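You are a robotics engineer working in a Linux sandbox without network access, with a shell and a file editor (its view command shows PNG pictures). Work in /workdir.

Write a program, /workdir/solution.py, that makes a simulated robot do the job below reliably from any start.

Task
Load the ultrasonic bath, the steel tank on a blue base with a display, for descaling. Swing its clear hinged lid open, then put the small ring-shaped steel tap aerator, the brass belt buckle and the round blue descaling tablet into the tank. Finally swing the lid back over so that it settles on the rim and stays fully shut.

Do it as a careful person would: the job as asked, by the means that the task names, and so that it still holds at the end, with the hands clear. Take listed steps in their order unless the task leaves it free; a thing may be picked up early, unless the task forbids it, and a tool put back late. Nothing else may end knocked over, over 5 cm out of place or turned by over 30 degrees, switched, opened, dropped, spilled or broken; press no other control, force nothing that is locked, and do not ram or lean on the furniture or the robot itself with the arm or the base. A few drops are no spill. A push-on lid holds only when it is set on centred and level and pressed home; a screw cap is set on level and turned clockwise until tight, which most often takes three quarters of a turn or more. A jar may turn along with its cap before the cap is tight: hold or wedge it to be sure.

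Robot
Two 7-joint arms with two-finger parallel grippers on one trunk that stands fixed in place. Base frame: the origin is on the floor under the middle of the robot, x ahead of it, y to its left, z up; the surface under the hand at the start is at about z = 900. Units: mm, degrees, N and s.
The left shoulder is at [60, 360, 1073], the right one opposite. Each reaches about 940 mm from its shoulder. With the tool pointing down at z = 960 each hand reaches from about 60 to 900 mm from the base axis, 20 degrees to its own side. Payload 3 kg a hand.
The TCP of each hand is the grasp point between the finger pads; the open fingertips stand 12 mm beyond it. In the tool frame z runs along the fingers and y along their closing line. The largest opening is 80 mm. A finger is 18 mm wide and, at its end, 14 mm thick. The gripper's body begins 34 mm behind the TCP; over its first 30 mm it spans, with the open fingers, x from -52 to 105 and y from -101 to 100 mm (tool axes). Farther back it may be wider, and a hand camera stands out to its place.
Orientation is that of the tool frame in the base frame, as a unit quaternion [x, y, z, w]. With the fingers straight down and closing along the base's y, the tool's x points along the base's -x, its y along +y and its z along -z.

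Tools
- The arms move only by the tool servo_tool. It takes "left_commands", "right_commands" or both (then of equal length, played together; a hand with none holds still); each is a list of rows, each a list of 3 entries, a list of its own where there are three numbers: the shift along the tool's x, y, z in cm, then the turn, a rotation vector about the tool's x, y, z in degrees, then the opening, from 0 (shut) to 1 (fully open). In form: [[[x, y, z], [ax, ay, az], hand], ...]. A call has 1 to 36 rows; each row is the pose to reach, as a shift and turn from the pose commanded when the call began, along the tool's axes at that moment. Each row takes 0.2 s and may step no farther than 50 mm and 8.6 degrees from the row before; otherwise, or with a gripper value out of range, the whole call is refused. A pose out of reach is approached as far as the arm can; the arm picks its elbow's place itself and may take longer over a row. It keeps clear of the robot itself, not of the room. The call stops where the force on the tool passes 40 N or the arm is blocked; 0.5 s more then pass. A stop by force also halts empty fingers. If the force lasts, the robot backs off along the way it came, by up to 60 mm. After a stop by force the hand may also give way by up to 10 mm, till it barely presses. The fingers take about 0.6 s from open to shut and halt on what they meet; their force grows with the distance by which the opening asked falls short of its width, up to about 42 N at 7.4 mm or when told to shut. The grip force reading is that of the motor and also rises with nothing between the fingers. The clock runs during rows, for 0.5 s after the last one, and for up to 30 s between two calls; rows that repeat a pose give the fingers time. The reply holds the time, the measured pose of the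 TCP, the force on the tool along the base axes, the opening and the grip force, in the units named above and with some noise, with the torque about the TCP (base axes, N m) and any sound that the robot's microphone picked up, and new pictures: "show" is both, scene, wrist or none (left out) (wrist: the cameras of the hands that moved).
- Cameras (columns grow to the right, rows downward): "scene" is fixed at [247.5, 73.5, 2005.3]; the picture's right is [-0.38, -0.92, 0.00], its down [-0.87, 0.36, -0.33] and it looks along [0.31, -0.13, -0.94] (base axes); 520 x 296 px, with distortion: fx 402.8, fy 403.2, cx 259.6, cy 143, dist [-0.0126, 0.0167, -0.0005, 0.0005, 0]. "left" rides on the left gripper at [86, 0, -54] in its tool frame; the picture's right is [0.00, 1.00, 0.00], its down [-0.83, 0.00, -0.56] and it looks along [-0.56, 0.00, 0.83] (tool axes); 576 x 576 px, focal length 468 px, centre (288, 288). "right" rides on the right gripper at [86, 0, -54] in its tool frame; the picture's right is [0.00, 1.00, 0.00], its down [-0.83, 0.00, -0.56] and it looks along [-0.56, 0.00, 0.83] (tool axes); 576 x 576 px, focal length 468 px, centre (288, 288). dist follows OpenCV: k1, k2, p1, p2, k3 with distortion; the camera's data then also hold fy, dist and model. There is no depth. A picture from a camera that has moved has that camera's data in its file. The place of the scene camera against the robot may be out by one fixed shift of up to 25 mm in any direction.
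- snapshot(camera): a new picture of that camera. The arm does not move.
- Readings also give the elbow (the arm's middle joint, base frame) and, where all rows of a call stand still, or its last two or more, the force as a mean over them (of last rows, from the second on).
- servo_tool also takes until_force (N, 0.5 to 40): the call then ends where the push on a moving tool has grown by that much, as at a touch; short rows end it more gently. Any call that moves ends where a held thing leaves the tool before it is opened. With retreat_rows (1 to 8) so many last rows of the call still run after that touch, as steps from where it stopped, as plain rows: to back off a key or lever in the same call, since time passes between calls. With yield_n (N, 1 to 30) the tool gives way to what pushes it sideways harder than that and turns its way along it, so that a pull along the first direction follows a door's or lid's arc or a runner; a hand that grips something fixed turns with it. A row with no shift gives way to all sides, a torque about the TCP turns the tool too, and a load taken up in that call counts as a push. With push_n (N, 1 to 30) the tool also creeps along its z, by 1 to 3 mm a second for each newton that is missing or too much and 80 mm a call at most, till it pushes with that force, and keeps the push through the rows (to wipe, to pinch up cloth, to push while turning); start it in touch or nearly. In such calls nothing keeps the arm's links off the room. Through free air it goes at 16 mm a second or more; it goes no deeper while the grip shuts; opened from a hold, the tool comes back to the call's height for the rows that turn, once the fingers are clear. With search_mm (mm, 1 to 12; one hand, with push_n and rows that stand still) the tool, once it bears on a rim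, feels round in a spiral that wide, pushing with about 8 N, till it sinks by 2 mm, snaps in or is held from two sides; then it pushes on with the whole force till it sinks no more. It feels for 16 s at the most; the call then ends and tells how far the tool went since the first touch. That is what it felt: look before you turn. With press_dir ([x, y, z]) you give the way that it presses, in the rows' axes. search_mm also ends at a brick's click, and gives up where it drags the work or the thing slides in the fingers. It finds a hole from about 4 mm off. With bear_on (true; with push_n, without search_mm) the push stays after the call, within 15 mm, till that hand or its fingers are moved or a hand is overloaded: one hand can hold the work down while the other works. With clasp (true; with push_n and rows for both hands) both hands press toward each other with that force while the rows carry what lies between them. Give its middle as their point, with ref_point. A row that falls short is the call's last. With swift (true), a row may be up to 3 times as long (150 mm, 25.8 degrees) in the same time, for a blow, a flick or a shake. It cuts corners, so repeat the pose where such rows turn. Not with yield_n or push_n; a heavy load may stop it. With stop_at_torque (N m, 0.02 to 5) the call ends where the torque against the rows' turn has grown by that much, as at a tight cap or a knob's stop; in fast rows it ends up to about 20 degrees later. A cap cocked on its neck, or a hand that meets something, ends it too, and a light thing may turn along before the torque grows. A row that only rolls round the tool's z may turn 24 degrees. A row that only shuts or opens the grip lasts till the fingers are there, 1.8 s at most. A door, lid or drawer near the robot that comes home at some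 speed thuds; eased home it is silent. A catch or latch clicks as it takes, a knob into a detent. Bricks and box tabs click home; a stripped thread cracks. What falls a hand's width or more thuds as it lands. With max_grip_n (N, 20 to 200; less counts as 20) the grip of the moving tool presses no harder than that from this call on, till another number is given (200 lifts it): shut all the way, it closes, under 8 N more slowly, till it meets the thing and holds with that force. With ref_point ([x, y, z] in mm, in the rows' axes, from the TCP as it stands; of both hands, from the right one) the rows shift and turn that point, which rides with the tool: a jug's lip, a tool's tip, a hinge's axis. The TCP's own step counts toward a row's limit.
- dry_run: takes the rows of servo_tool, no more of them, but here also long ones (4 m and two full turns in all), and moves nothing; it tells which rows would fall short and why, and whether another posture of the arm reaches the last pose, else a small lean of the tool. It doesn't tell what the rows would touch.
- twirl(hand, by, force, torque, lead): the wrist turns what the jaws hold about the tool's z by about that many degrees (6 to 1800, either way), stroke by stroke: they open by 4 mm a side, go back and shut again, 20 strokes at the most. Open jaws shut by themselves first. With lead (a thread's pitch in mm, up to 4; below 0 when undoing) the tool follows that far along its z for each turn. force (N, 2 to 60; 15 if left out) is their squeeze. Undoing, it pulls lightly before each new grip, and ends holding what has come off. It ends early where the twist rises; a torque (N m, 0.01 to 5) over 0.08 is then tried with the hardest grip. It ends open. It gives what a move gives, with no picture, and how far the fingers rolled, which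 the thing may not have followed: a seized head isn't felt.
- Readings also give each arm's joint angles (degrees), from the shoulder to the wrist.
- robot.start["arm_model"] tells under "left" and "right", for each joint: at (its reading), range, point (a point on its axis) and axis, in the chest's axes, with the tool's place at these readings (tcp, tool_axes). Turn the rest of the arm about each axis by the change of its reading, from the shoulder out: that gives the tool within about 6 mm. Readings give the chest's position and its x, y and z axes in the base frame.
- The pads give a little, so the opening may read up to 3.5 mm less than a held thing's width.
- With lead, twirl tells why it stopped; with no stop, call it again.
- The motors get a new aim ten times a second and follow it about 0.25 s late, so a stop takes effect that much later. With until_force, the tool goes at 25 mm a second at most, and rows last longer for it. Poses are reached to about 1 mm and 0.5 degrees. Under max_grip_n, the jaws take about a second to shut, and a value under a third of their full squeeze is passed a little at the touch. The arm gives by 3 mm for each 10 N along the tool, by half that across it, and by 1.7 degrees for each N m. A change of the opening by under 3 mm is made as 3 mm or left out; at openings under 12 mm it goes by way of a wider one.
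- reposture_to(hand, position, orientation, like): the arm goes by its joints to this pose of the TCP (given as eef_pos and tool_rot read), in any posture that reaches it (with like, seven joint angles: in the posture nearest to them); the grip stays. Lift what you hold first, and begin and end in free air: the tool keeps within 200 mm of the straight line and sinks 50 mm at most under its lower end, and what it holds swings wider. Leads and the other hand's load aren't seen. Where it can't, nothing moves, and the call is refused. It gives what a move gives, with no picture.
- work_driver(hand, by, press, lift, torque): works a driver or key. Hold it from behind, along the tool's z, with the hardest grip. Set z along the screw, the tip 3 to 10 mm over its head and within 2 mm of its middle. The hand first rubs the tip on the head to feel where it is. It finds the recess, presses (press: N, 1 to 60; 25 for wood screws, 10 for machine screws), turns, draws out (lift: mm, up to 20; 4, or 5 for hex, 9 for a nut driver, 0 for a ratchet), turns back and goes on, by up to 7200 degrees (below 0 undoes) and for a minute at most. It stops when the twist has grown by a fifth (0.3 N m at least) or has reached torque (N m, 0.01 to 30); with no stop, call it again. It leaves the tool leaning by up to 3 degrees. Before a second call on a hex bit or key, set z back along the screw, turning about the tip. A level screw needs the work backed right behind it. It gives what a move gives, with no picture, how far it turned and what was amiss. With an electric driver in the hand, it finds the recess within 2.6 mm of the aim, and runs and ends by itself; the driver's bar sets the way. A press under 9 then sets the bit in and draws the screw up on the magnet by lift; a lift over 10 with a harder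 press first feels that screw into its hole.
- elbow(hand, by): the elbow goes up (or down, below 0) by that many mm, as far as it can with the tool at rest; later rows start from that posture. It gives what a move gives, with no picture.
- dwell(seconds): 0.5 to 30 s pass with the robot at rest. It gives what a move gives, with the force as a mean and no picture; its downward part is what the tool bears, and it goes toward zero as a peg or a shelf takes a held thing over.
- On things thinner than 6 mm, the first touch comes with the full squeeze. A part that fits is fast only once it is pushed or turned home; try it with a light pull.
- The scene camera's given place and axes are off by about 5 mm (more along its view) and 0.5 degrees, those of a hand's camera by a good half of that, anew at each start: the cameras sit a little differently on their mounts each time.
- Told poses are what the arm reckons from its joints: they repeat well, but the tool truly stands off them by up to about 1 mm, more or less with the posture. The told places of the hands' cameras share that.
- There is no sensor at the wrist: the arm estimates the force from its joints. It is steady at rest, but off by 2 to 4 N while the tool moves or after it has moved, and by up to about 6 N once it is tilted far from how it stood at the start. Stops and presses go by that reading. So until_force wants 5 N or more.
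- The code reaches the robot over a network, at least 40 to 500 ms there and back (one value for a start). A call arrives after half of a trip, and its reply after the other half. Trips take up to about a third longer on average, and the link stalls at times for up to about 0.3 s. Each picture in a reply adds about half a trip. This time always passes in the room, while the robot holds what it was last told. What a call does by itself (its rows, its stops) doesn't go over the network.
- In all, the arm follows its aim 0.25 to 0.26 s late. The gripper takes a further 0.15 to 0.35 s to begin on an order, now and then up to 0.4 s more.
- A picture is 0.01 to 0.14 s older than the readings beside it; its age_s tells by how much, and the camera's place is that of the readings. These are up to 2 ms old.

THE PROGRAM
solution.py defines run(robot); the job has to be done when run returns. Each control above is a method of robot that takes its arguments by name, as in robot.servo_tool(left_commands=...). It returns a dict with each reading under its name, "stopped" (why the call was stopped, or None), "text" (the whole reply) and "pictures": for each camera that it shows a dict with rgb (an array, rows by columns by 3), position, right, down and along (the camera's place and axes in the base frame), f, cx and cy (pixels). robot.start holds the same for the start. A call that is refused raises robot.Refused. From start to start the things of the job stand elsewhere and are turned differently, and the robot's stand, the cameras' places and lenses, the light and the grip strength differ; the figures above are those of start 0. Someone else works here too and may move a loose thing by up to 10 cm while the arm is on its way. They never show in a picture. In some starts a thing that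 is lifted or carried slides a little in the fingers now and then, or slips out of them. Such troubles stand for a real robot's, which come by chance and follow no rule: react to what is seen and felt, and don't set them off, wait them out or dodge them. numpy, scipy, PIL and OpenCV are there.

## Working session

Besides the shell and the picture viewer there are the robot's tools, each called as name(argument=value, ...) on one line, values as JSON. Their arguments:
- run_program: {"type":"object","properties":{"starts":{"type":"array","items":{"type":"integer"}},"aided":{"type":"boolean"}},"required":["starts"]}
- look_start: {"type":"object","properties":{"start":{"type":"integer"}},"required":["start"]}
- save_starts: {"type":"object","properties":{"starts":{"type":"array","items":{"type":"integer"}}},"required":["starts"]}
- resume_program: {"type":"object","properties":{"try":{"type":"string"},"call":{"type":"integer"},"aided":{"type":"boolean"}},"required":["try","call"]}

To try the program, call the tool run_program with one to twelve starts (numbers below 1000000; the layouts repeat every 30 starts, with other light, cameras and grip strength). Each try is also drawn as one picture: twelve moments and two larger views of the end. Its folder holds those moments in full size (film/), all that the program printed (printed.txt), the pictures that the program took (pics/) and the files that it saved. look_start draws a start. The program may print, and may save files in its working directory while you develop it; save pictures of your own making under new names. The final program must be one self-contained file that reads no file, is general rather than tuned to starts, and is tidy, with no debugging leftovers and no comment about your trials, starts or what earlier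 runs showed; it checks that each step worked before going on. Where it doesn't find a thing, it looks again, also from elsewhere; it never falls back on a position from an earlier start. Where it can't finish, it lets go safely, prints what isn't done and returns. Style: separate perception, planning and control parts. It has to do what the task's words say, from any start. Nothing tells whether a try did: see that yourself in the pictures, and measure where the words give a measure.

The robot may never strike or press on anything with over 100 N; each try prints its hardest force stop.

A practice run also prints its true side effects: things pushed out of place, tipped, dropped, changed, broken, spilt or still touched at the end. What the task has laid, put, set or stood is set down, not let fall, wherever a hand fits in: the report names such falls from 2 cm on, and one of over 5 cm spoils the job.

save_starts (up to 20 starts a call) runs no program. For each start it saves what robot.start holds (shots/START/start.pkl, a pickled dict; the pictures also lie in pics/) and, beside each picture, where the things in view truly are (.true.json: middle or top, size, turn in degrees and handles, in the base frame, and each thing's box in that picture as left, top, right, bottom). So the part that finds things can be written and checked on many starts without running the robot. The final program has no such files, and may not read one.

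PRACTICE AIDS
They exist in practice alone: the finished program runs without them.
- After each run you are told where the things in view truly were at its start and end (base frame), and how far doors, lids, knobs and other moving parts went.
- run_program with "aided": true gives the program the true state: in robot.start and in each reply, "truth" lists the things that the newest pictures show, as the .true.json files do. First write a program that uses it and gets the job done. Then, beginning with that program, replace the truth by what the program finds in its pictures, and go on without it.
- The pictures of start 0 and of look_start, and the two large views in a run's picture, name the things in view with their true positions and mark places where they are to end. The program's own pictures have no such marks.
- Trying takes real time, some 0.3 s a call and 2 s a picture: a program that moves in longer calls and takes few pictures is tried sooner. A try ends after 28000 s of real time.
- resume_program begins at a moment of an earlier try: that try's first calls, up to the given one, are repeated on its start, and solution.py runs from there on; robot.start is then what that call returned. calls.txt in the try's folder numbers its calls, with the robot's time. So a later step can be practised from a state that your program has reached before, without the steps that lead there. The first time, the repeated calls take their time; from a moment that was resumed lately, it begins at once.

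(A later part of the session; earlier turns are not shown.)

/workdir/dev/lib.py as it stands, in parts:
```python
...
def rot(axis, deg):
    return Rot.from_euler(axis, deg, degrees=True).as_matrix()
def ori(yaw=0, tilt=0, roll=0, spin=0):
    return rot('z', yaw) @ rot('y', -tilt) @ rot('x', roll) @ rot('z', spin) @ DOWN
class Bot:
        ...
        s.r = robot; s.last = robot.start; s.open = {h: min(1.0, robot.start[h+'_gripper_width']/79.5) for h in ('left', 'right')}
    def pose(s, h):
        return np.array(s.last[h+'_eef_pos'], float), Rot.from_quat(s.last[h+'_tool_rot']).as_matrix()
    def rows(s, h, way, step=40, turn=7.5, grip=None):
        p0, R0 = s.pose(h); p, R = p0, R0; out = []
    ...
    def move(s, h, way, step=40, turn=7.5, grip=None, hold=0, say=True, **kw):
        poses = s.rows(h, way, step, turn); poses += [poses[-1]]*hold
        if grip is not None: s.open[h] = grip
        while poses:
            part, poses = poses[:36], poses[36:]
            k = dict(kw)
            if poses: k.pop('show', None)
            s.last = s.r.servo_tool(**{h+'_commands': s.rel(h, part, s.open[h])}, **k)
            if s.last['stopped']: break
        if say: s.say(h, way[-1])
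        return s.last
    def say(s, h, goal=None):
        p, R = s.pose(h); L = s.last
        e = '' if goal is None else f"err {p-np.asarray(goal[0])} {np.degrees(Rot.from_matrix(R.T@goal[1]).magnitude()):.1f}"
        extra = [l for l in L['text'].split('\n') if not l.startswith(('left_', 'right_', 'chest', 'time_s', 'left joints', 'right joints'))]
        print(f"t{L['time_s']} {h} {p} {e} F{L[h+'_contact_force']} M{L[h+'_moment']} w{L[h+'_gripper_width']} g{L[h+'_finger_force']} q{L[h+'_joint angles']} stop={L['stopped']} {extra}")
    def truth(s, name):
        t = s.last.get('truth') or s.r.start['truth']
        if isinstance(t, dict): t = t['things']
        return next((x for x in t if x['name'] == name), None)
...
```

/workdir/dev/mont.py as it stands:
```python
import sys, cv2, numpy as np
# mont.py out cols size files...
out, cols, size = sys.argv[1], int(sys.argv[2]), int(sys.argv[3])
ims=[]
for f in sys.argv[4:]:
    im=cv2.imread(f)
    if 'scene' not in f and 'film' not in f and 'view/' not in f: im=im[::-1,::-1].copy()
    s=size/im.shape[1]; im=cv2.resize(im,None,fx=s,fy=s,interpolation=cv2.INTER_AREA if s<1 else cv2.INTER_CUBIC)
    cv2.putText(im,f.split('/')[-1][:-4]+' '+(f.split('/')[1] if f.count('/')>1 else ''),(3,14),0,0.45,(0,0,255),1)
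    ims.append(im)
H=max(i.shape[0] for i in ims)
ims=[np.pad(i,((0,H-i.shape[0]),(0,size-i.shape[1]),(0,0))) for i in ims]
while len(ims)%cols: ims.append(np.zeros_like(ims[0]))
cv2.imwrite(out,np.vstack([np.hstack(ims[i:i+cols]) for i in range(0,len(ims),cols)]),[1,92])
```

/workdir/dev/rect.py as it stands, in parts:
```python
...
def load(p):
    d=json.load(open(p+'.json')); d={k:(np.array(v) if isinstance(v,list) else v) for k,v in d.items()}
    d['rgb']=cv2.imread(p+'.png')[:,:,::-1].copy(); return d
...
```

View /workdir/view/m.jpg

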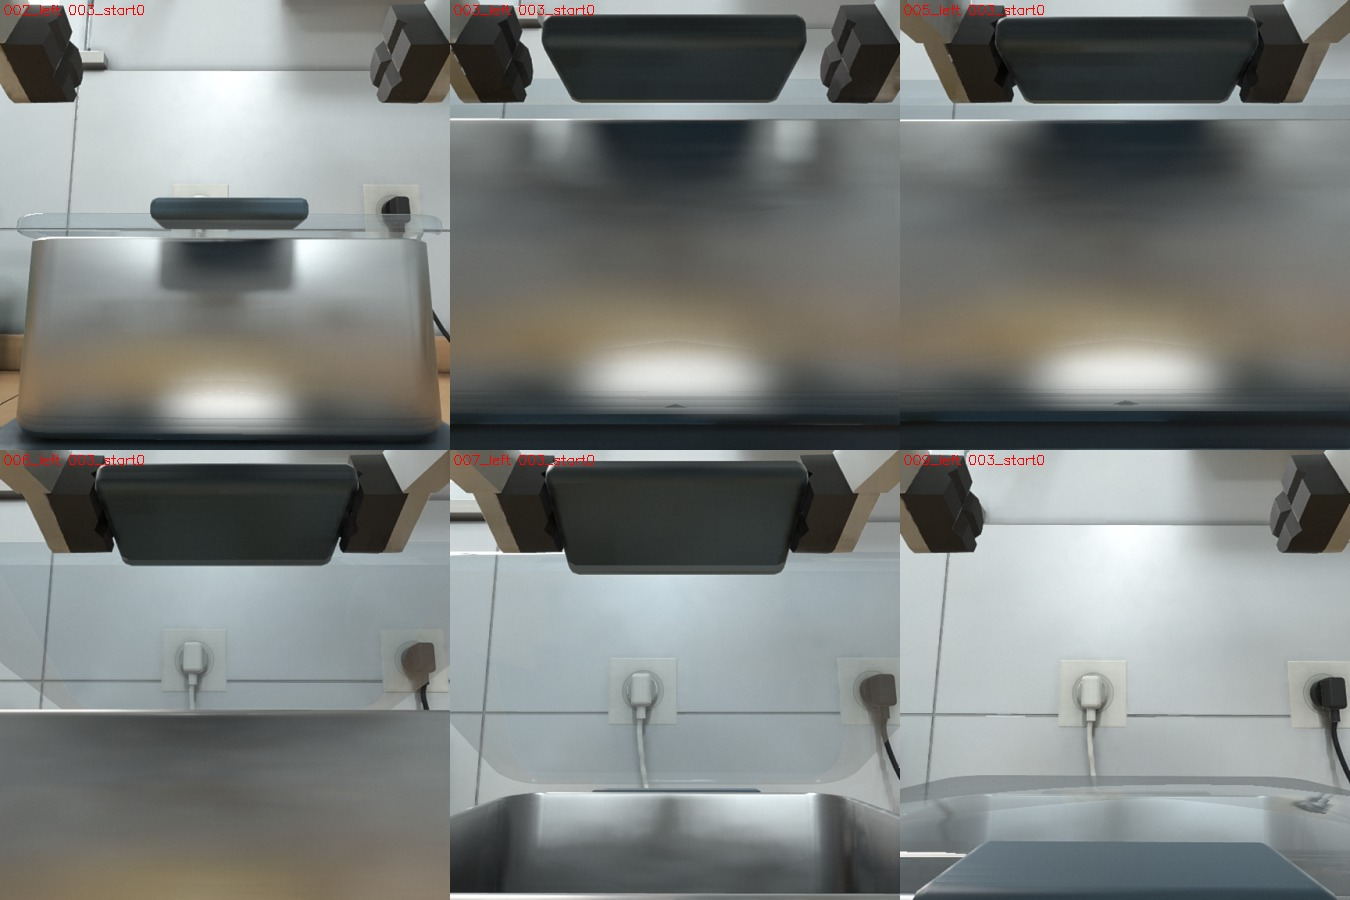

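run_program(starts=[0], aided=true)

```text
start 0: the program ran to its end; ended at 27 s after 14 calls; force stops 0; side effects: none; picture: runs/004_start0/film.png
truly, at the start (base frame, mm): ultrasonic bath lid middle [745.0, 80.0, 1041.0], turned to -0.0 degrees (shut 0.0, open 105.0); tap aerator middle [782.0, 240.0, 908.0], turned 102.0 degrees; ultrasonic bath top [750.0, 80.0, 954.0], turned -90.0 degrees; brass belt buckle middle [561.0, 100.0, 904.0], turned -70.0 degrees; descaling tablet middle [415.0, -225.0, 908.0], turned 170.0 degrees
truly, at the end (base frame, mm): ultrasonic bath lid middle [820.0, 80.0, 1127.0], turned to 89.5 degrees (shut 0.0, open 105.0); brass belt buckle middle [561.0, 100.0, 904.0], turned -70.0 degrees; descaling tablet middle [415.0, -225.0, 908.0], turned 170.0 degrees; ultrasonic bath middle [733.0, 80.0, 968.0], turned -90.0 degrees; ultrasonic bath plug middle [1035.0, 120.0, 1119.0], turned -90.0 degrees; ultrasonic bath start button middle [652.0, 10.0, 946.0], slid to -0.0 (shut 0.0, open 3.0); ultrasonic bath cord middle [952.0, 96.0, 963.0]; shower rose middle [560.0, 0.0, 908.0], turned -50.0 degrees; battery tester button middle [576.0, -334.0, 927.0], slid to -0.0 (shut 0.0, open 3.0); battery charger refresh button middle [575.0, -200.0, 925.0], slid to -0.0 (shut 0.0, open 3.0); wind-up torch crank middle [568.0, -558.0, 966.0], turned to 0.0 degrees (shut 0.0, open 360.0); battery charger cord middle [896.0, -194.0, 945.0]; battery tester middle [610.0, -360.0, 919.0], turned -90.0 degrees; crank washer crank middle [890.0, 449.0, 1057.0], turned to 0.0 degrees (shut 0.0, open 360.0); wind-up torch switch switch middle [609.0, -501.0, 941.0], turned to -0.0 degrees (shut 0.0, open 20.0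)
truly, parts that move: ultrasonic bath lid turns from 0 (shut) to 105 (open) degrees: -0 at the start, -0 to 91.7 on the way, 89.5 at the end; battery tester button slides from 0 (shut) to 3 (open) mm: -0 at the start, -0 to -0 on the way, -0 at the end; battery charger refresh button slides from 0 (shut) to 3 (open) mm: -0 at the start, -0 to -0 on the way, -0 at the end; wind-up torch switch switch turns from 0 (shut) to 20 (open) degrees: -0 at the start, -0 to -0 on the way, -0 at the end; ultrasonic bath time button slides from 0 (shut) to 3 (open) mm: -0 at the start, -0 to -0 on the way, -0 at the end; ultrasonic bath start button slides from 0 (shut) to 3 (open) mm: -0 at the start, -0 to -0 on the way, -0 at the end; left top drawer slides from 0 (shut) to 380 (open) mm: 0 at the start, 0 to 0 on the way, 0 at the end; crank washer crank turns from 0 (shut) to 360 (open) degrees: 0 at the start, 0 to 0 on the way, 0 at the end
18.9, 87.6] stop=None []
t6.6 left [ 660.6   78.8 1044. ] err [ 0.2 -1.2  0.3] 0.2 F[-2.7, 0.4, 1.5] M[-0.05, -0.08, -0.18] w79.9 g0.1 q[-82.3, -54.1, 94.7, 128.3, -34.3, -20.8, 86.9] stop=None []
t8.0 left [ 659.9   79.9 1043.9] err [-0.5 -0.1  0.2] 0.1 F[-3.0, -0.3, 1.5] M[0.04, 0.06, -0.13] w60.1 g0.8 q[-82.2, -54.6, 94.5, 128.6, -33.9, -21.4, 87.0] stop=None []
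t10.0 left [ 664.9   80.3 1085.4] err [ 0.   0.3 -0.4] 0.2 F[-4.5, -0.3, -0.8] M[-0.01, 0.03, -0.26] w59.9 g16.6 q[-80.7, -46.4, 92.4, 126.8, -37.7, -16.1, 83.5] stop=None []
   lid (14.5, [826.0, 80.0, 1046.0])
t12.1 left [ 680.    80.2 1125. ] err [-0.1  0.2 -0.2] 0.0 F[-3.1, -1.2, -1.0] M[0.06, 0.13, -0.27] w59.9 g21.7 q[-81.5, -38.9, 92.7, 122.7, -40.2, -10.6, 79.6] stop=None []
   lid (29.3, [826.0, 80.0, 1046.0])
t14.1 left [ 704.8   80.1 1159.4] err [-0.2  0.1 -0. ] 0.1 F[-3.9, -2.0, -2.5] M[0.06, -0.01, -0.22] w59.9 g21.5 q[-87.0, -30.9, 97.8, 115.6, -47.3, -4.1, 79.7] stop=None []
   lid (44.1, [826.0, 80.0, 1046.0])
t16.1 left [ 737.6   80.1 1186.7] err [-0.3  0.1  0.7] 0.0 F[-4.3, 1.1, -0.3] M[-0.03, 0.08, -0.31] w59.9 g21.1 q[-98.1, -26.2, 109.3, 108.2, -44.8, 0.9, 72.6] stop=None []
   lid (59.0, [826.0, 80.0, 1046.0])
t18.2 left [ 776.3   80.  1204.3] err [-0.3  0.   1.2] 0.1 F[-6.3, -1.0, 3.0] M[0.05, 0.08, 0.0] w59.9 g21.5 q[-112.5, -26.2, 123.5, 99.7, -38.0, 4.5, 63.3] stop=None []
   lid (73.8, [826.0, 80.0, 1046.0])
t20.2 left [ 818.1   80.1 1211.2] err [-0.3  0.1  1.5] 0.1 F[-6.4, -0.7, 5.0] M[0.18, 0.15, -0.16] w59.9 g21.5 q[-125.2, -30.1, 135.3, 89.9, -30.1, 6.9, 54.6] stop=None []
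   lid (88.5, [826.0, 80.0, 1046.0])
t21.5 left [ 827.    80.1 1211.2] err [0.1 0.1 1.5] 0.3 F[-4.5, 0.1, 7.0] M[-0.03, -0.01, -0.69] w59.9 g21.3 q[-127.5, -31.3, 137.2, 87.7, -28.6, 7.3, 53.1] stop=None []
   lid (91.6, [826.0, 80.0, 1046.0])
t22.9 left [ 827.1   79.9 1207.7] err [ 0.2 -0.1 -2. ] 0.2 F[-3.4, 0.3, 3.3] M[0.07, -0.11, -0.14] w79.8 g0.1 q[-127.5, -31.5, 137.1, 88.0, -28.5, 6.8, 53.3] stop=None []
   lid (91.7, [826.0, 80.0, 1046.0])
t25.5 left [ 827.1   79.9 1207.8]  F[-3.3, 0.3, 3.3] M[0.08, -0.11, -0.13] w79.8 g0.0 q[-127.5, -31.5, 137.2, 88.0, -28.4, 6.8, 53.3] stop=None []
: [-0.1, -0.0, 1073.0]
chest axes: [[1.0, 0.0, 0.0001], [0.0, 1.0, 0.0001], [-0.0001, -0.0001, 1.0]]
t26.7 left [ 741.6   80.9 1247.4] err [ 1.7  0.9 -2.8] 0.1 F[-1.9, -0.3, 1.4] M[0.05, 0.07, -0.01] w79.9 g0.0 q[-103.1, -17.2, 117.6, 103.2, -46.1, 9.8, 66.1] stop=None []
   lid (89.5, [826.0, 80.0, 1046.0])
```

```bash
cd /workdir; python3 - <<'E'
l=open('dev/lib.py').read()
l=l.replace("""    def pose(s, h):
        return np.array(s.last[h+'_eef_pos'], float), Rot.from_quat(s.last[h+'_tool_rot']).as_matrix()
""","""        s.cmd = {h: s.meas(h) for h in ('left', 'right')}; s.dirty = {'left': True, 'right': True}
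    def meas(s, h):
        return np.array(s.last[h+'_eef_pos'], float), Rot.from_quat(s.last[h+'_tool_rot']).as_matrix()
    def pose(s, h):
        return s.cmd[h]
    def grip(s, h, g, n=3, **kw):
        s.open[h] = g
        s.last = s.r.servo_tool(**{h+'_commands': [[[0, 0, 0], [0, 0, 0], g]]*n}, **kw); s.say(h)
""")
l=l.replace("""            if s.last['stopped']: break
""","""            s.cmd[h] = part[-1]
            if s.last['stopped'] or 'out of reach' in s.last['text']:
                s.cmd[h] = s.meas(h); break
""")
l=l.replace("p, R = s.pose(h); L = s.last","p, R = s.meas(h); L = s.last")
open('dev/lib.py','w').write(l)
E
cat > dev/e3.py <<'E'
def run(robot):
    b = Bot(robot)
    T = {t['name']: t for t in robot.start['truth']}
    piv = np.array(T['ultrasonic bath lid']['pivot']); c = np.array(T['ultrasonic bath']['top']); c[2] = 0
    h = 'left'
    b.move('right', [([400, -330, 1200], ori())])
    def at(phi, pitch, back=1):
        R = ori(0, 90-pitch)
        return piv+rot('y', phi)@np.array([-165, 0, -4.])-back*R[:, 2], R
    def lid(): t=b.truth('ultrasonic bath lid'); print('   lid', t and (t['now'], t['pivot']))
    b.move(h, [at(0, 40, 70)], show='wrist')
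    b.move(h, [at(0, 40)], step=15, hold=2, show='wrist')
    b.grip(h, 0, max_grip_n=20); b.grip(h, 0, 5)
    for phi in (15, 30, 45, 60, 75, 90, 105):
        b.move(h, [at(p, 40) for p in np.arange(phi-12, phi+1, 3)], hold=2, show='wrist'); lid()
    b.grip(h, 1, show='wrist'); lid()
    b.move(h, [at(105, 40, 100)], show='both'); lid()
    def pick(h, name, yaw, w, tilt=0, zt=915):
        p = np.array(T[name]['centre']); R = ori(0, 0, 0, yaw)@rot('y', tilt)
        b.move(h, [([p[0]-30, p[1], 1150], ori()), ([p[0], p[1], 1100], R)], grip=1)
        b.move(h, [([p[0], p[1], 990], R)], show='wrist')
        b.move(h, [([p[0], p[1], 935], R)], grip=w/80, show='wrist')
        b.move(h, [([p[0], p[1], 908], R)], step=3, until_force=6, show='wrist')
        q = b.meas(h)[0]
        b.move(h, [([p[0], p[1], q[2]+zt], R)], hold=2)
        b.grip(h, 0, max_grip_n=30); b.grip(h, 0, 5, show='wrist')
        b.move(h, [([p[0], p[1], 1100], R)], step=25, show='wrist')
        print(b.truth(name))
    def put(h, name, p, R):
        b.move(h, [([p[0], p[1], 1100], R)], step=30, show='wrist')
        b.move(h, [([p[0], p[1], 1040], R)], step=15, show='wrist')
        b.move(h, [(p, R)], step=4, until_force=6, show='both')
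        print(b.truth(name), b.truth('ultrasonic bath'))
        q = b.meas(h)[0]; b.move(h, [(q+[0, 0, 2], R)], hold=2)
        b.grip(h, (b.last[h+'_gripper_width']+10)/80, show='wrist')
        b.move(h, [([p[0], p[1], 1120], R)], step=15, show='wrist')
        print(b.truth(name), b.truth('ultrasonic bath'))
    pick('left', 'tap aerator', -90, 50, zt=4)
    put('left', 'tap aerator', c+[-15, 45, 995], ori(0, 0))
    pick('left', 'brass belt buckle', 20, 72, zt=1)
    put('left', 'brass belt buckle', c+[-10, -30, 960], ori(0, 0, -18))
    b.move('left', [([450, 300, 1200], ori())])
    pick('right', 'descaling tablet', 0, 65, zt=4)
    put('right', 'descaling tablet', c+[-15, 36, 960], ori(0, 10, 20))
    b.move('right', [([400, -330, 1200], ori())])
    b.move(h, [at(105, 40, 100)], grip=1, show='wrist'); lid()
    b.move(h, [at(105, 40)], step=15, hold=2, show='wrist'); lid()
    b.grip(h, 0, max_grip_n=20); b.grip(h, 0, 5)
    for phi in (90, 75, 60, 45, 30, 15, 0):
        b.move(h, [at(p, 40) for p in np.arange(phi+12, phi-1, -3)], hold=2, show='wrist'); lid()
    b.grip(h, 1, show='wrist'); lid()
    b.move(h, [at(0, 40, 70)]); b.move(h, [([560, 80, 1200], ori())], show='both'); lid()
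E
cat dev/lib.py dev/e3.py > solution.py
python3 - <<'E'
import sys; sys.path.insert(0,'/workdir/dev')
from lib import *
print(ori(0,0,0,-90)); print(ori(0,0,-18))
E
```

```text
[[-0.  1.  0.]
 [ 1.  0.  0.]
 [ 0.  0. -1.]]
[[-1.   0.   0. ]
 [ 0.   1.  -0.3]
 [ 0.  -0.3 -1. ]]
```

run_program(starts=[0], aided=true)

```text
start 0: the program ran to its end; ended at 155 s after 72 calls; force stops 0; side effects: none; picture: runs/005_start0/film.png
truly, at the start (base frame, mm): ultrasonic bath lid middle [745.0, 80.0, 1041.0], turned to -0.0 degrees (shut 0.0, open 105.0); tap aerator middle [782.0, 240.0, 908.0], turned 102.0 degrees; ultrasonic bath top [750.0, 80.0, 954.0], turned -90.0 degrees; brass belt buckle middle [561.0, 100.0, 904.0], turned -70.0 degrees; descaling tablet middle [415.0, -225.0, 908.0], turned 170.0 degrees
truly, at the end (base frame, mm): ultrasonic bath lid middle [744.0, 79.0, 1041.0], turned to -0.0 degrees (shut 0.0, open 105.0); brass belt buckle middle [738.0, 45.0, 958.0], turned -89.0 degrees; descaling tablet middle [738.0, 114.0, 978.0], turned 176.0 degrees; ultrasonic bath start button middle [652.0, 9.0, 946.0], slid to -0.0 (shut 0.0, open 3.0); ultrasonic bath time button middle [651.0, 149.0, 946.0], slid to -0.0 (shut 0.0, open 3.0); shower rose middle [560.0, 0.0, 908.0], turned -50.0 degrees; ultrasonic bath middle [732.0, 79.0, 968.0], turned -90.0 degrees; battery tester button middle [576.0, -334.0, 927.0], slid to -0.0 (shut 0.0, open 3.0); yellow duster middle [387.0, 119.0, 901.0], its own corners [[256.0, 235.0, 901.0], [268.0, -4.0, 901.0], [510.0, 6.0, 901.0], [498.0, 245.0, 901.0]], 100% lying open; battery charger refresh button middle [575.0, -200.0, 925.0], slid to -0.0 (shut 0.0, open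 3.0); battery tester middle [610.0, -360.0, 919.0], turned -90.0 degrees; wind-up torch crank middle [568.0, -558.0, 966.0], turned to 0.0 degrees (shut 0.0, open 360.0); wind-up torch switch switch middle [609.0, -501.0, 941.0], turned to -0.0 degrees (shut 0.0, open 20.0); battery charger middle [630.0, -200.0, 918.0], turned -90.0 degrees; sponge middle [550.0, 350.0, 916.0]; wind-up torch middle [601.0, -535.0, 920.0], turned -104.0 degrees
truly, parts that move: ultrasonic bath lid turns from 0 (shut) to 105 (open) degrees: -0 at the start, -0 to 105 on the way, -0 at the end; battery tester button slides from 0 (shut) to 3 (open) mm: -0 at the start, -0 to -0 on the way, -0 at the end; battery charger refresh button slides from 0 (shut) to 3 (open) mm: -0 at the start, -0 to -0 on the way, -0 at the end; wind-up torch switch switch turns from 0 (shut) to 20 (open) degrees: -0 at the start, -0 to -0 on the way, -0 at the end; ultrasonic bath time button slides from 0 (shut) to 3 (open) mm: -0 at the start, -0 to -0 on the way, -0 at the end; ultrasonic bath start button slides from 0 (shut) to 3 (open) mm: -0 at the start, -0 to -0 on the way, -0 at the end; left top drawer slides from 0 (shut) to 380 (open) mm: 0 at the start, 0 to 0 on the way, 0 at the end; wind-up torch crank turns from 0 (shut) to 360 (open) degrees: 0 at the start, 0 to 0 on the way, 0 at the end
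err [ 1.4 -1.  -0.7] 0.7 F[-1.3, 1.3, 0.7] M[-0.02, 0.1, -0.17] w79.9 g0.1 q[-128.5, -45.2, 130.8, 65.5, 21.6, 33.9, 14.1] stop=None []
   lid (105.0, [826.0, 80.0, 1046.0])
t133.8 left [ 865.7   79.5 1206.4]  F[-1.1, 0.1, 0.8] M[0.19, 0.0, 0.28] w60.1 g16.8 q[-128.6, -45.1, 130.9, 65.6, 21.7, 33.8, 14.0] stop=None []
t135.9 left [ 865.8   79.5 1206.6]  F[-1.6, 0.3, 1.4] M[0.06, 0.11, 0.27] w59.9 g20.9 q[-128.6, -45.1, 131.0, 65.7, 21.8, 33.7, 13.9] stop=None []
t138.1 left [ 822.7   79.5 1211.2] err [ 1.5 -0.5 -0.4] 0.5 F[-1.2, 1.4, 1.1] M[0.16, -0.02, 0.52] w59.9 g21.0 q[-119.2, -36.4, 127.6, 80.6, 16.4, 28.3, 15.9] stop=None []
   lid (89.9, [827.0, 80.0, 1046.0])
t140.1 left [ 779.5   79.9 1205.4] err [ 0.8 -0.1  0.4] 0.3 F[-1.2, 2.6, 3.6] M[0.12, -0.03, 0.47] w59.9 g21.3 q[-107.8, -30.6, 120.3, 93.3, 12.7, 23.5, 18.6] stop=None []
   lid (74.3, [826.0, 80.0, 1046.0])
t142.2 left [ 740.3   79.2 1187.5] err [ 1.  -0.8 -0. ] 0.5 F[-2.3, 0.4, 3.7] M[0.11, 0.07, 0.49] w60.1 g21.0 q[-96.3, -27.3, 112.4, 104.0, 9.3, 18.9, 21.9] stop=None []
   lid (59.2, [826.0, 80.0, 1046.0])
t144.3 left [ 706.3   78.7 1160.6] err [ 0.6 -1.3  0.1] 0.5 F[-2.0, 1.4, 2.5] M[-0.19, -0.05, -0.4] w59.9 g21.0 q[-86.8, -25.6, 105.8, 113.2, 5.4, 14.0, 26.5] stop=None []
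   lid (44.3, [825.0, 79.0, 1046.0])
t146.3 left [ 680.9   79.  1126.4] err [ 0.6 -1.   0.7] 0.3 F[-1.6, 1.4, 1.1] M[-0.18, -0.08, -0.28] w59.9 g20.5 q[-81.3, -26.6, 102.5, 120.4, 5.6, 8.8, 28.5] stop=None []
   lid (29.4, [825.0, 79.0, 1046.0])
t148.4 left [ 665.1   78.9 1085.7] err [ 0.3 -1.1  0.2] 0.5 F[-2.1, -0.3, 1.9] M[0.04, -0.07, 0.41] w59.9 g20.9 q[-81.3, -28.4, 104.6, 125.3, 6.8, 3.6, 29.9] stop=None []
   lid (14.3, [825.0, 80.0, 1046.0])
t150.4 left [ 660.2   78.8 1046.7] err [-0.  -1.2  4.1] 0.4 F[-3.0, -1.5, 9.3] M[-0.16, -0.24, 0.01] w59.9 g21.0 q[-85.4, -31.1, 110.0, 127.5, 8.2, -1.7, 31.3] stop=None ['heard: thud']
   lid (-0.0, [825.0, 80.0, 1046.0])
t152.3 left [ 660.1   78.8 1046.7]  F[-2.2, -0.1, 0.5] M[-0.06, 0.07, 0.03] w79.9 g0.0 q[-85.3, -31.1, 109.9, 127.6, 8.2, -1.7, 31.3] stop=None []
   lid (-0.0, [826.0, 80.0, 1046.0])
t153.4 left [ 608.2   79.9 1087.4] err [ 0.8 -0.1  0.4] 0.5 F[0.0, -0.8, 0.1] M[0.02, 0.13, -0.08] w79.9 g0.0 q[-61.8, -29.6, 89.4, 135.0, 8.8, 3.1, 30.8] stop=None []
t155.4 left [ 561.    78.4 1201.4] err [ 1.  -1.6  1.4] 0.4 F[0.3, -1.8, -0.9] M[0.21, 0.16, -0.05] w79.9 g0.0 q[-76.3, -11.7, 98.8, 96.0, 11.7, 82.7, 21.3] stop=None []
   lid (-0.0, [826.0, 80.0, 1046.0])
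```

```bash
cd /workdir; sed -e 's/ M\[[^]]*\]//; s/stop=None//; s/\[\]//' runs/005_start0/printed.txt | cut -c1-230 | sed -n '3,84p' | sed -e 's/q\[\([^,]*\),[^]]*\]/q1=\1/' | cut -c1-170; ls runs/005_start0/pics | grep png | tr '\n' ' '
```

```text
t6.9 left [ 659.8   80.2 1042.1] err [-0.4  0.2 -0.5] 0.1 F[-4.2, 0.4, 0.7] w79.9 g0.0 q1=-20.7  
t9.5 left [ 659.8   80.1 1042.2]  F[-3.8, 0.5, 0.7] w59.9 g16.8 q1=-20.7  
t11.1 left [ 659.8   80.1 1042.2]  F[-3.7, 0.4, 1.0] w59.9 g16.3 q1=-20.7  
t13.1 left [ 664.4   79.9 1084.9] err [-0.4 -0.1 -0.6] 0.2 F[-3.3, -0.4, -1.4] w60.1 g17.2 q1=-22.6  
   lid (15.1, [826.0, 80.0, 1046.0])
t15.1 left [ 680.3   80.1 1125.4] err [-0.   0.1 -0.3] 0.2 F[-2.5, 0.4, -1.2] w60.1 g17.2 q1=-23.7  
   lid (30.3, [826.0, 80.0, 1046.0])
t17.2 left [ 705.4   80.1 1159.5] err [-0.3  0.1 -1. ] 0.2 F[-3.0, -1.9, -2.4] w59.9 g16.8 q1=-23.4  
   lid (45.1, [826.0, 80.0, 1046.0])
t19.2 left [ 739.1   80.  1186.4] err [-0.2  0.  -1.1] 0.4 F[-4.5, -0.3, -1.7] w60.1 g17.3 q1=-22.7  
   lid (60.2, [826.0, 80.0, 1046.0])
t21.3 left [ 778.2   80.  1205.3] err [-0.5  0.   0.3] 0.2 F[-4.7, 0.4, 1.7] w60.1 g17.2 q1=-18.3  
   lid (75.4, [826.0, 80.0, 1046.0])
t23.3 left [ 821.    80.  1211.8] err [-0.2  0.   0.2] 0.1 F[-3.7, 0.9, 2.4] w59.9 g21.1 q1=-12.6  
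   lid (90.3, [826.0, 80.0, 1046.0])
t25.3 left [ 863.    80.1 1207. ] err [-1.1  0.1 -0.1] 0.4 F[-7.5, -0.1, 0.4] w59.9 g20.9 q1=-6.3  
   lid (105.0, [826.0, 80.0, 1046.0])
t27.2 left [ 863.    80.1 1207. ]  F[-2.8, -0.3, 0.3] w79.9 g0.1 q1=-6.3  
   lid (105.0, [826.0, 80.0, 1046.0])
t28.6 left [ 787.9   79.9 1270.2] err [-0.3 -0.1 -0.5] 0.3 F[-2.8, -1.5, 0.1] w79.9 g0.1 q1=-15.3  
   lid (105.0, [826.0, 80.0, 1046.0])
t33.1 left [ 781.6  240.4 1100.2] err [-0.4  0.4  0.2] 0.4 F[-0.7, -1.3, -0.4] w79.9 g0.1 q1=-23.7  
t34.2 left [781.6 239.4 990.3] err [-0.4 -0.6  0.3] 0.3 F[-1.2, -0.3, -1.2] w79.9 g0.1 q1=-28.0  
t35.8 left [782.  240.3 934.6] err [ 0.   0.3 -0.4] 0.2 F[0.2, -1.2, -0.5] w55.9 g0.0 q1=-28.5  
t38.5 left [782.4 240.5 912.5] err [0.4 0.5 4.5] 0.2 F[0.5, -1.6, 0.7] w49.0 g0.0 q1=-28.1 stop=stopped in row 9 (left hand): the force on the tool changed by as much as 
t39.7 left [782.  239.5 916.5] err [ 0.  -0.5  0. ] 0.2 F[0.7, -1.5, -1.2] w48.9 g0.0 q1=-28.1  
t41.9 left [782.  239.5 916.4]  F[0.7, -1.6, -1.1] w22.7 g28.3 q1=-28.1  
t43.5 left [782.  239.5 916.4]  F[0.7, -1.5, -1.1] w22.7 g28.5 q1=-28.1  
t45.8 left [ 781.8  240.7 1099.9] err [-0.2  0.7 -0.1] 0.1 F[0.4, -1.2, -1.7] w22.7 g28.1 q1=-23.8  
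{'name': 'tap aerator', 'centre': [782.0, 241.0, 1091.0], 'size': [24.0, 24.0, 16.0], 'yaw': 102.0, 'tilt': 0, 'foot_top_z': [1083.0, 1099.0]}
t48.9 left [ 734.4  125.1 1100.1] err [-0.6  0.1  0.1] 0.6 F[-0.6, -1.6, -0.4] w22.7 g28.5 q1=-14.6  
t50.4 left [ 734.4  125.4 1040. ] err [-0.6  0.4  0. ] 0.1 F[-1.2, -1.5, 0.0] w22.7 g28.2 q1=-16.0  
t53.6 left [ 735.1  125.6 1000.9] err [0.1 0.6 5.9] 0.2 F[-0.6, -1.3, 0.2] w22.7 g28.2 q1=-16.7 stop=stopped in row 12 (left hand): the force on the tool changed by as mu
None {'name': 'ultrasonic bath', 'top': [750.0, 80.0, 954.0], 'size': [160.0, 110.0], 'yaw': -90.0}
t54.9 left [ 734.5  124.7 1002.6] err [-0.6 -0.9 -0.3] 0.1 F[-0.8, -0.6, -1.2] w22.7 g28.1 q1=-16.6  
t56.3 left [ 734.6  125.  1002.5]  F[-0.4, -0.9, -1.1] w32.8 g0.1 q1=-16.9  
t58.5 left [ 734.4  125.2 1120.4] err [-0.6  0.2  0.4] 0.5 F[-0.2, -1.3, -1.7] w32.8 g0.1 q1=-12.8  
{'name': 'tap aerator', 'centre': [734.0, 125.0, 962.0], 'size': [24.0, 24.0, 16.0], 'yaw': -168.0, 'tilt': 0, 'foot_top_z': [954.0, 970.0]} {'name': 'ultrasonic bath', '
t61.1 left [ 560.9  100.3 1100. ] err [-0.1  0.3  0. ] 0.2 F[-1.3, -1.2, -1.5] w79.9 g0.1 q1=-48.8  
t62.4 left [560.1  99.5 990.3] err [-0.9 -0.5  0.3] 0.2 F[0.3, -1.8, -1.2] w79.9 g0.0 q1=-35.4  
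t64.0 left [560.4  99.6 934.9] err [-0.6 -0.4 -0.1] 0.3 F[0.0, -1.1, -0.9] w72.9 g0.1 q1=-30.0  
t66.5 left [560.8  99.7 912.2] err [-0.2 -0.3  4.2] 0.2 F[-0.9, -1.5, 0.4] w72.9 g0.0 q1=-27.3 stop=stopped in row 9 (left hand): the force on the tool changed by as much
t67.8 left [560.6  99.7 913.4] err [-0.4 -0.3  0.2] 0.3 F[-0.8, -1.6, -0.3] w72.9 g0.0 q1=-27.5  
t70.1 left [560.6  99.8 913.5]  F[-0.2, -1.5, -0.4] w44.2 g27.5 q1=-27.5  
t71.7 left [560.6  99.8 913.5]  F[-0.2, -1.5, -0.4] w44.2 g28.2 q1=-27.5  
t74.0 left [ 559.7   99.9 1100.4] err [-1.3 -0.1  0.4] 0.2 F[0.1, -2.9, -2.1] w44.2 g28.2 q1=-47.8  
{'name': 'brass belt buckle', 'centre': [560.0, 100.0, 1091.0], 'size': [50.0, 53.0, 11.0], 'yaw': -70.0, 'tilt': 0, 'foot_top_z': [1086.0, 1097.0]}
t76.0 left [ 739.1   49.2 1100.6] err [-0.9 -0.8  0.6] 0.4 F[-0.9, -1.5, -2.5] w44.2 g26.8 q1=-15.8  
t77.4 left [ 738.9   50.2 1040.8] err [-1.1  0.2  0.8] 0.3 F[-1.6, -0.7, -0.6] w44.2 g28.0 q1=-17.3  
t81.7 left [739.   49.5 978.4] err [-1.  -0.5 18.4] 0.7 F[-0.7, -0.8, 1.1] w44.2 g27.5 q1=-17.8 stop=stopped in row 18 (left hand): the force on the tool changed by as mu
{'name': 'brass belt buckle', 'centre': [739.0, 46.0, 970.0], 'size': [50.0, 53.0, 11.0], 'yaw': -91.0, 'tilt': 18, 'foot_top_z': [957.0, 983.0]} {'name': 'ultrasonic bat
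t83.0 left [739.1  50.1 979.7] err [ 0.1  0.6 -0.7] 0.5 F[-0.6, -1.2, -0.9] w44.2 g27.6 q1=-17.0  
t84.5 left [739.1  50.2 979.7]  F[-0.7, -1.1, -0.7] w54.3 g0.1 q1=-17.0  
t87.2 left [ 740.7   49.7 1119.5] err [ 0.7 -0.3 -0.5] 0.5 F[0.6, -2.0, -1.3] w54.3 g0.0 q1=-13.6  
{'name': 'brass belt buckle', 'centre': [739.0, 45.0, 958.0], 'size': [50.0, 53.0, 11.0], 'yaw': -89.0, 'tilt': 0, 'foot_top_z': [953.0, 963.0]} {'name': 'ultrasonic bath
t89.9 left [ 450.9  297.3 1202. ] err [ 0.9 -2.7  2. ] 0.5 F[-0.1, -2.5, -0.6] w54.3 g0.0 q1=-110.2  
t91.5 right [ 414.5 -224.6 1100.1] err [-0.5  0.4  0.1] 0.0 F[-0.8, 0.2, -0.4] w79.9 g0.0 q1=10.5  
t92.7 right [ 414.8 -225.   990.4] err [-0.2  0.   0.4] 0.1 F[-1.6, -1.3, 1.1] w79.9 g0.0 q1=10.5  
t94.2 right [ 414.5 -224.6  934.7] err [-0.5  0.4 -0.3] 0.0 F[-0.5, -1.3, 0.3] w65.0 g0.1 q1=10.1  
t96.9 right [ 414.1 -224.2  912.4] err [-0.9  0.8  4.4] 0.0 F[-1.0, -0.9, 0.0] w65.0 g0.2 q1=9.8 stop=stopped in row 9 (right hand): the force on the tool changed by as m
t98.1 right [ 415.9 -225.6  916.2] err [ 0.9 -0.6 -0.2] 0.0 F[-1.0, -0.1, -0.8] w65.0 g0.0 q1=9.7  
t100.3 right [ 416.  -225.6  916.1]  F[-1.1, -0.4, -0.8] w37.0 g26.5 q1=9.7  
t101.9 right [ 416.  -225.6  916.1]  F[-1.0, -0.1, -0.8] w37.0 g26.2 q1=9.7  
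t104.2 right [ 415.5 -225.8 1099.5] err [ 0.5 -0.8 -0.5] 0.1 F[-1.4, 0.0, -0.9] w37.0 g26.1 q1=10.3  
{'name': 'descaling tablet', 'centre': [415.0, -226.0, 1092.0], 'size': [38.0, 37.0, 16.0], 'yaw': 170.0, 'tilt': 0, 'foot_top_z': [1084.0, 1100.0]}
t109.0 right [ 735.7  115.8 1098.9] err [ 0.7 -0.2 -1.1] 0.2 F[-1.9, -1.6, -1.4] w37.0 g26.4 q1=24.6  
t110.5 right [ 735.4  115.4 1039.3] err [ 0.4 -0.6 -0.7] 0.2 F[-0.5, -0.6, -1.0] w37.0 g26.0 q1=23.8  
t114.1 right [735.9 115.3 988.8] err [ 0.9 -0.7 28.8] 0.2 F[0.0, -1.3, -0.2] w37.0 g26.2 q1=23.6 stop=stopped in row 15 (right hand): the force on the tool changed by as 
{'name': 'descaling tablet', 'centre': [737.0, 118.0, 981.0], 'size': [38.0, 37.0, 16.0], 'yaw': 171.0, 'tilt': 22, 'foot_top_z': [965.0, 997.0]} {'name': 'ultrasonic bat
t116.2 right [735.7 115.5 991.5] err [-0.2  0.2  0.7] 0.2 F[-0.1, -1.7, -2.2] w37.0 g26.1 q1=23.7  
t117.5 right [735.7 115.5 991.5]  F[-0.2, -0.8, -0.9] w46.9 g0.0 q1=23.5  
t120.0 right [ 735.2  115.6 1120.7] err [ 0.2 -0.4  0.7] 0.4 F[0.1, -0.8, -2.3] w46.9 g0.2 q1=25.4  
{'name': 'descaling tablet', 'centre': [739.0, 117.0, 978.0], 'size': [38.0, 37.0, 16.0], 'yaw': 175.0, 'tilt': 0, 'foot_top_z': [970.0, 986.0]} {'name': 'ultrasonic bath
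t124.4 right [ 400.9 -329.9 1201.6] err [0.9 0.1 1.6] 0.4 F[-1.1, -0.5, -0.6] w46.9 g0.1 q1=3.4  
t128.0 left [ 789.6   80.3 1270.7] err [1.4 0.3 0. ] 0.7 F[-2.7, 0.6, 0.2] w79.9 g0.0 q1=-111.6  
   lid (105.0, [826.0, 80.0, 1046.0])
t131.2 left [ 865.5   79.  1206.4] err [ 1.4 -1.  -0.7] 0.7 F[-1.3, 1.3, 0.7] w79.9 g0.1 q1=-128.5  
   lid (105.0, [826.0, 80.0, 1046.0])
t133.8 left [ 865.7   79.5 1206.4]  F[-1.1, 0.1, 0.8] w60.1 g16.8 q1=-128.6  
t135.9 left [ 865.8   79.5 1206.6]  F[-1.6, 0.3, 1.4] w59.9 g20.9 q1=-128.6  
t138.1 left [ 822.7   79.5 1211.2] err [ 1.5 -0.5 -0.4] 0.5 F[-1.2, 1.4, 1.1] w59.9 g21.0 q1=-119.2  
   lid (89.9, [827.0, 80.0, 1046.0])
000_left.png 000_right.png 000_scene.png 002_left.png 003_left.png 007_left.png 009_left.png 010_left.png 011_left.png 013_left.png 014_left.png 015_left.png 017_left.png 018_left.png 018_scene.png 020_left.png 022_left.png 023_left.png 027_left.png 028_left.png 030_left.png 031_left.png 032_left.png 032_scene.png 034_left.png 035_left.png 038_left.png 039_left.png 040_left.png 044_left.png 046_left.png 047_left.png 048_left.png 050_left.png 050_scene.png 052_left.png 053_left.png 057_right.png 059_right.png 060_right.png 064_right.png 065_right.png 067_right.png 068_right.png 070_right.png 070_scene.png 072_right.png 073_right.png 076_left.png 077_left.png 081_left.png 082_left.png 084_left.png 085_left.png 086_left.png 087_left.png 089_left.png 090_left.png 092_left.png 092_scene.png 
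```

View /workdir/runs/005_start0/film.png

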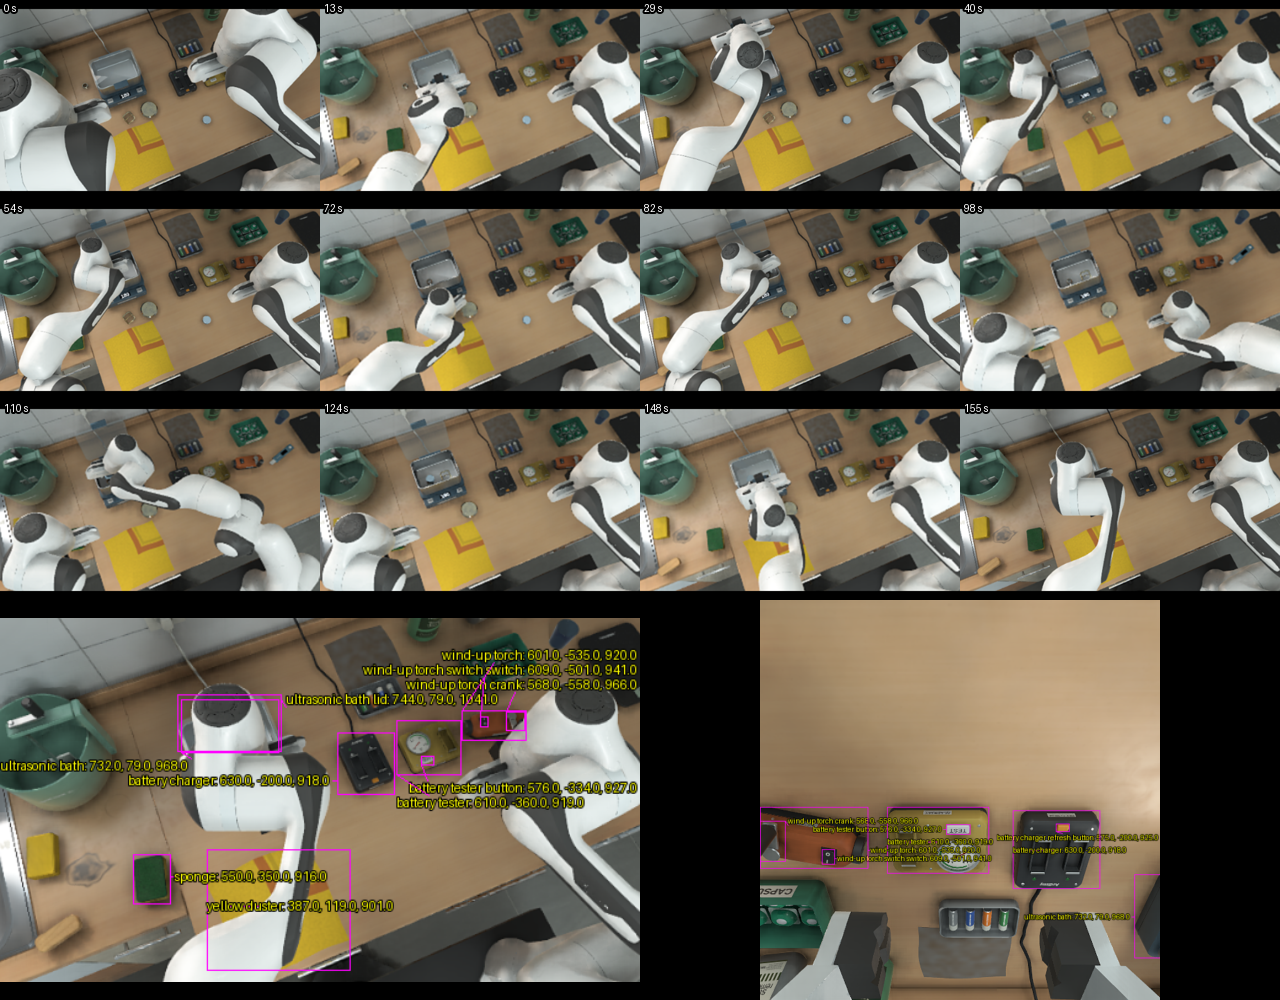

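```bash
cd /workdir; P=runs/005_start0/pics; python3 dev/mont.py view/m.jpg 5 320 $(for i in 017_left 020_left 022_left 027_left 028_left 030_left 032_left 035_left 046_left 048_left 050_left 053_left 057_right 067_right 073_right 076_left 077_left 090_left 092_left 002_left; do echo $P/$i.png; done)
python3 - <<'E'
import pickle, numpy as np, cv2
from scipy.spatial.transform import Rotation as Rot
np.set_printoptions(precision=2,suppress=True)
ims=[]
for s in range(20):
    st=pickle.load(open(f'shots/{s}/start.pkl','rb'))
    for h in('left','right'):
        c=st['pictures'][h]; R=Rot.from_quat(st[h+'_tool_rot']).as_matrix()
        if s<5: print(s,h,R.T@(c['position']-st[h+'_eef_pos']),R.T@c['along'],R.T@c['right'],c['f'],c['cx'],c.get('dist'))
        if s<8: ims.append(np.hstack([c['rgb'][420:,:140,::-1],c['rgb'][420:,-140:,::-1]]))
cv2.imwrite('view/m2.jpg',cv2.resize(np.vstack([np.hstack(ims[i:i+4]) for i in range(0,16,4)]),None,fx=1.4,fy=1.4,interpolation=cv2.INTER_CUBIC))
E
```

```text
0 left [ 85.9  -0.1 -54.1] [-0.56  0.    0.83] [-0.  1. -0.] 468.1 288.0 None
0 right [ 86.4  -1.  -55.5] [-0.56  0.    0.83] [-0.  1. -0.] 468.1 288.0 None
1 left [ 85.9   0.2 -52.9] [-0.56 -0.    0.83] [-0.  1.  0.] 468.1 288.0 None
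1 right [ 85.9    1.02 -55.6 ] [-0.56 -0.    0.83] [-0.  1.  0.] 468.1 288.0 None
2 left [ 86.1   -0.47 -54.1 ] [-0.56  0.    0.83] [0. 1. 0.] 468.1 288.0 None
2 right [ 87.1  -0.5 -55.5] [-0.56  0.    0.83] [ 0.  1. -0.] 468.1 288.0 None
3 left [ 86.    0.2 -54. ] [-0.56 -0.    0.83] [-0.  1.  0.] 468.1 288.0 None
3 right [ 86.4  -1.  -55.8] [-0.56  0.    0.83] [ 0.  1. -0.] 468.1 288.0 None
4 left [ 85.9  -0.1 -54.2] [-0.56  0.    0.83] [ 0.  1. -0.] 468.1 288.0 None
4 right [ 85.9  -0.5 -55.3] [-0.56  0.    0.83] [-0.  1. -0.] 468.1 288.0 None
```

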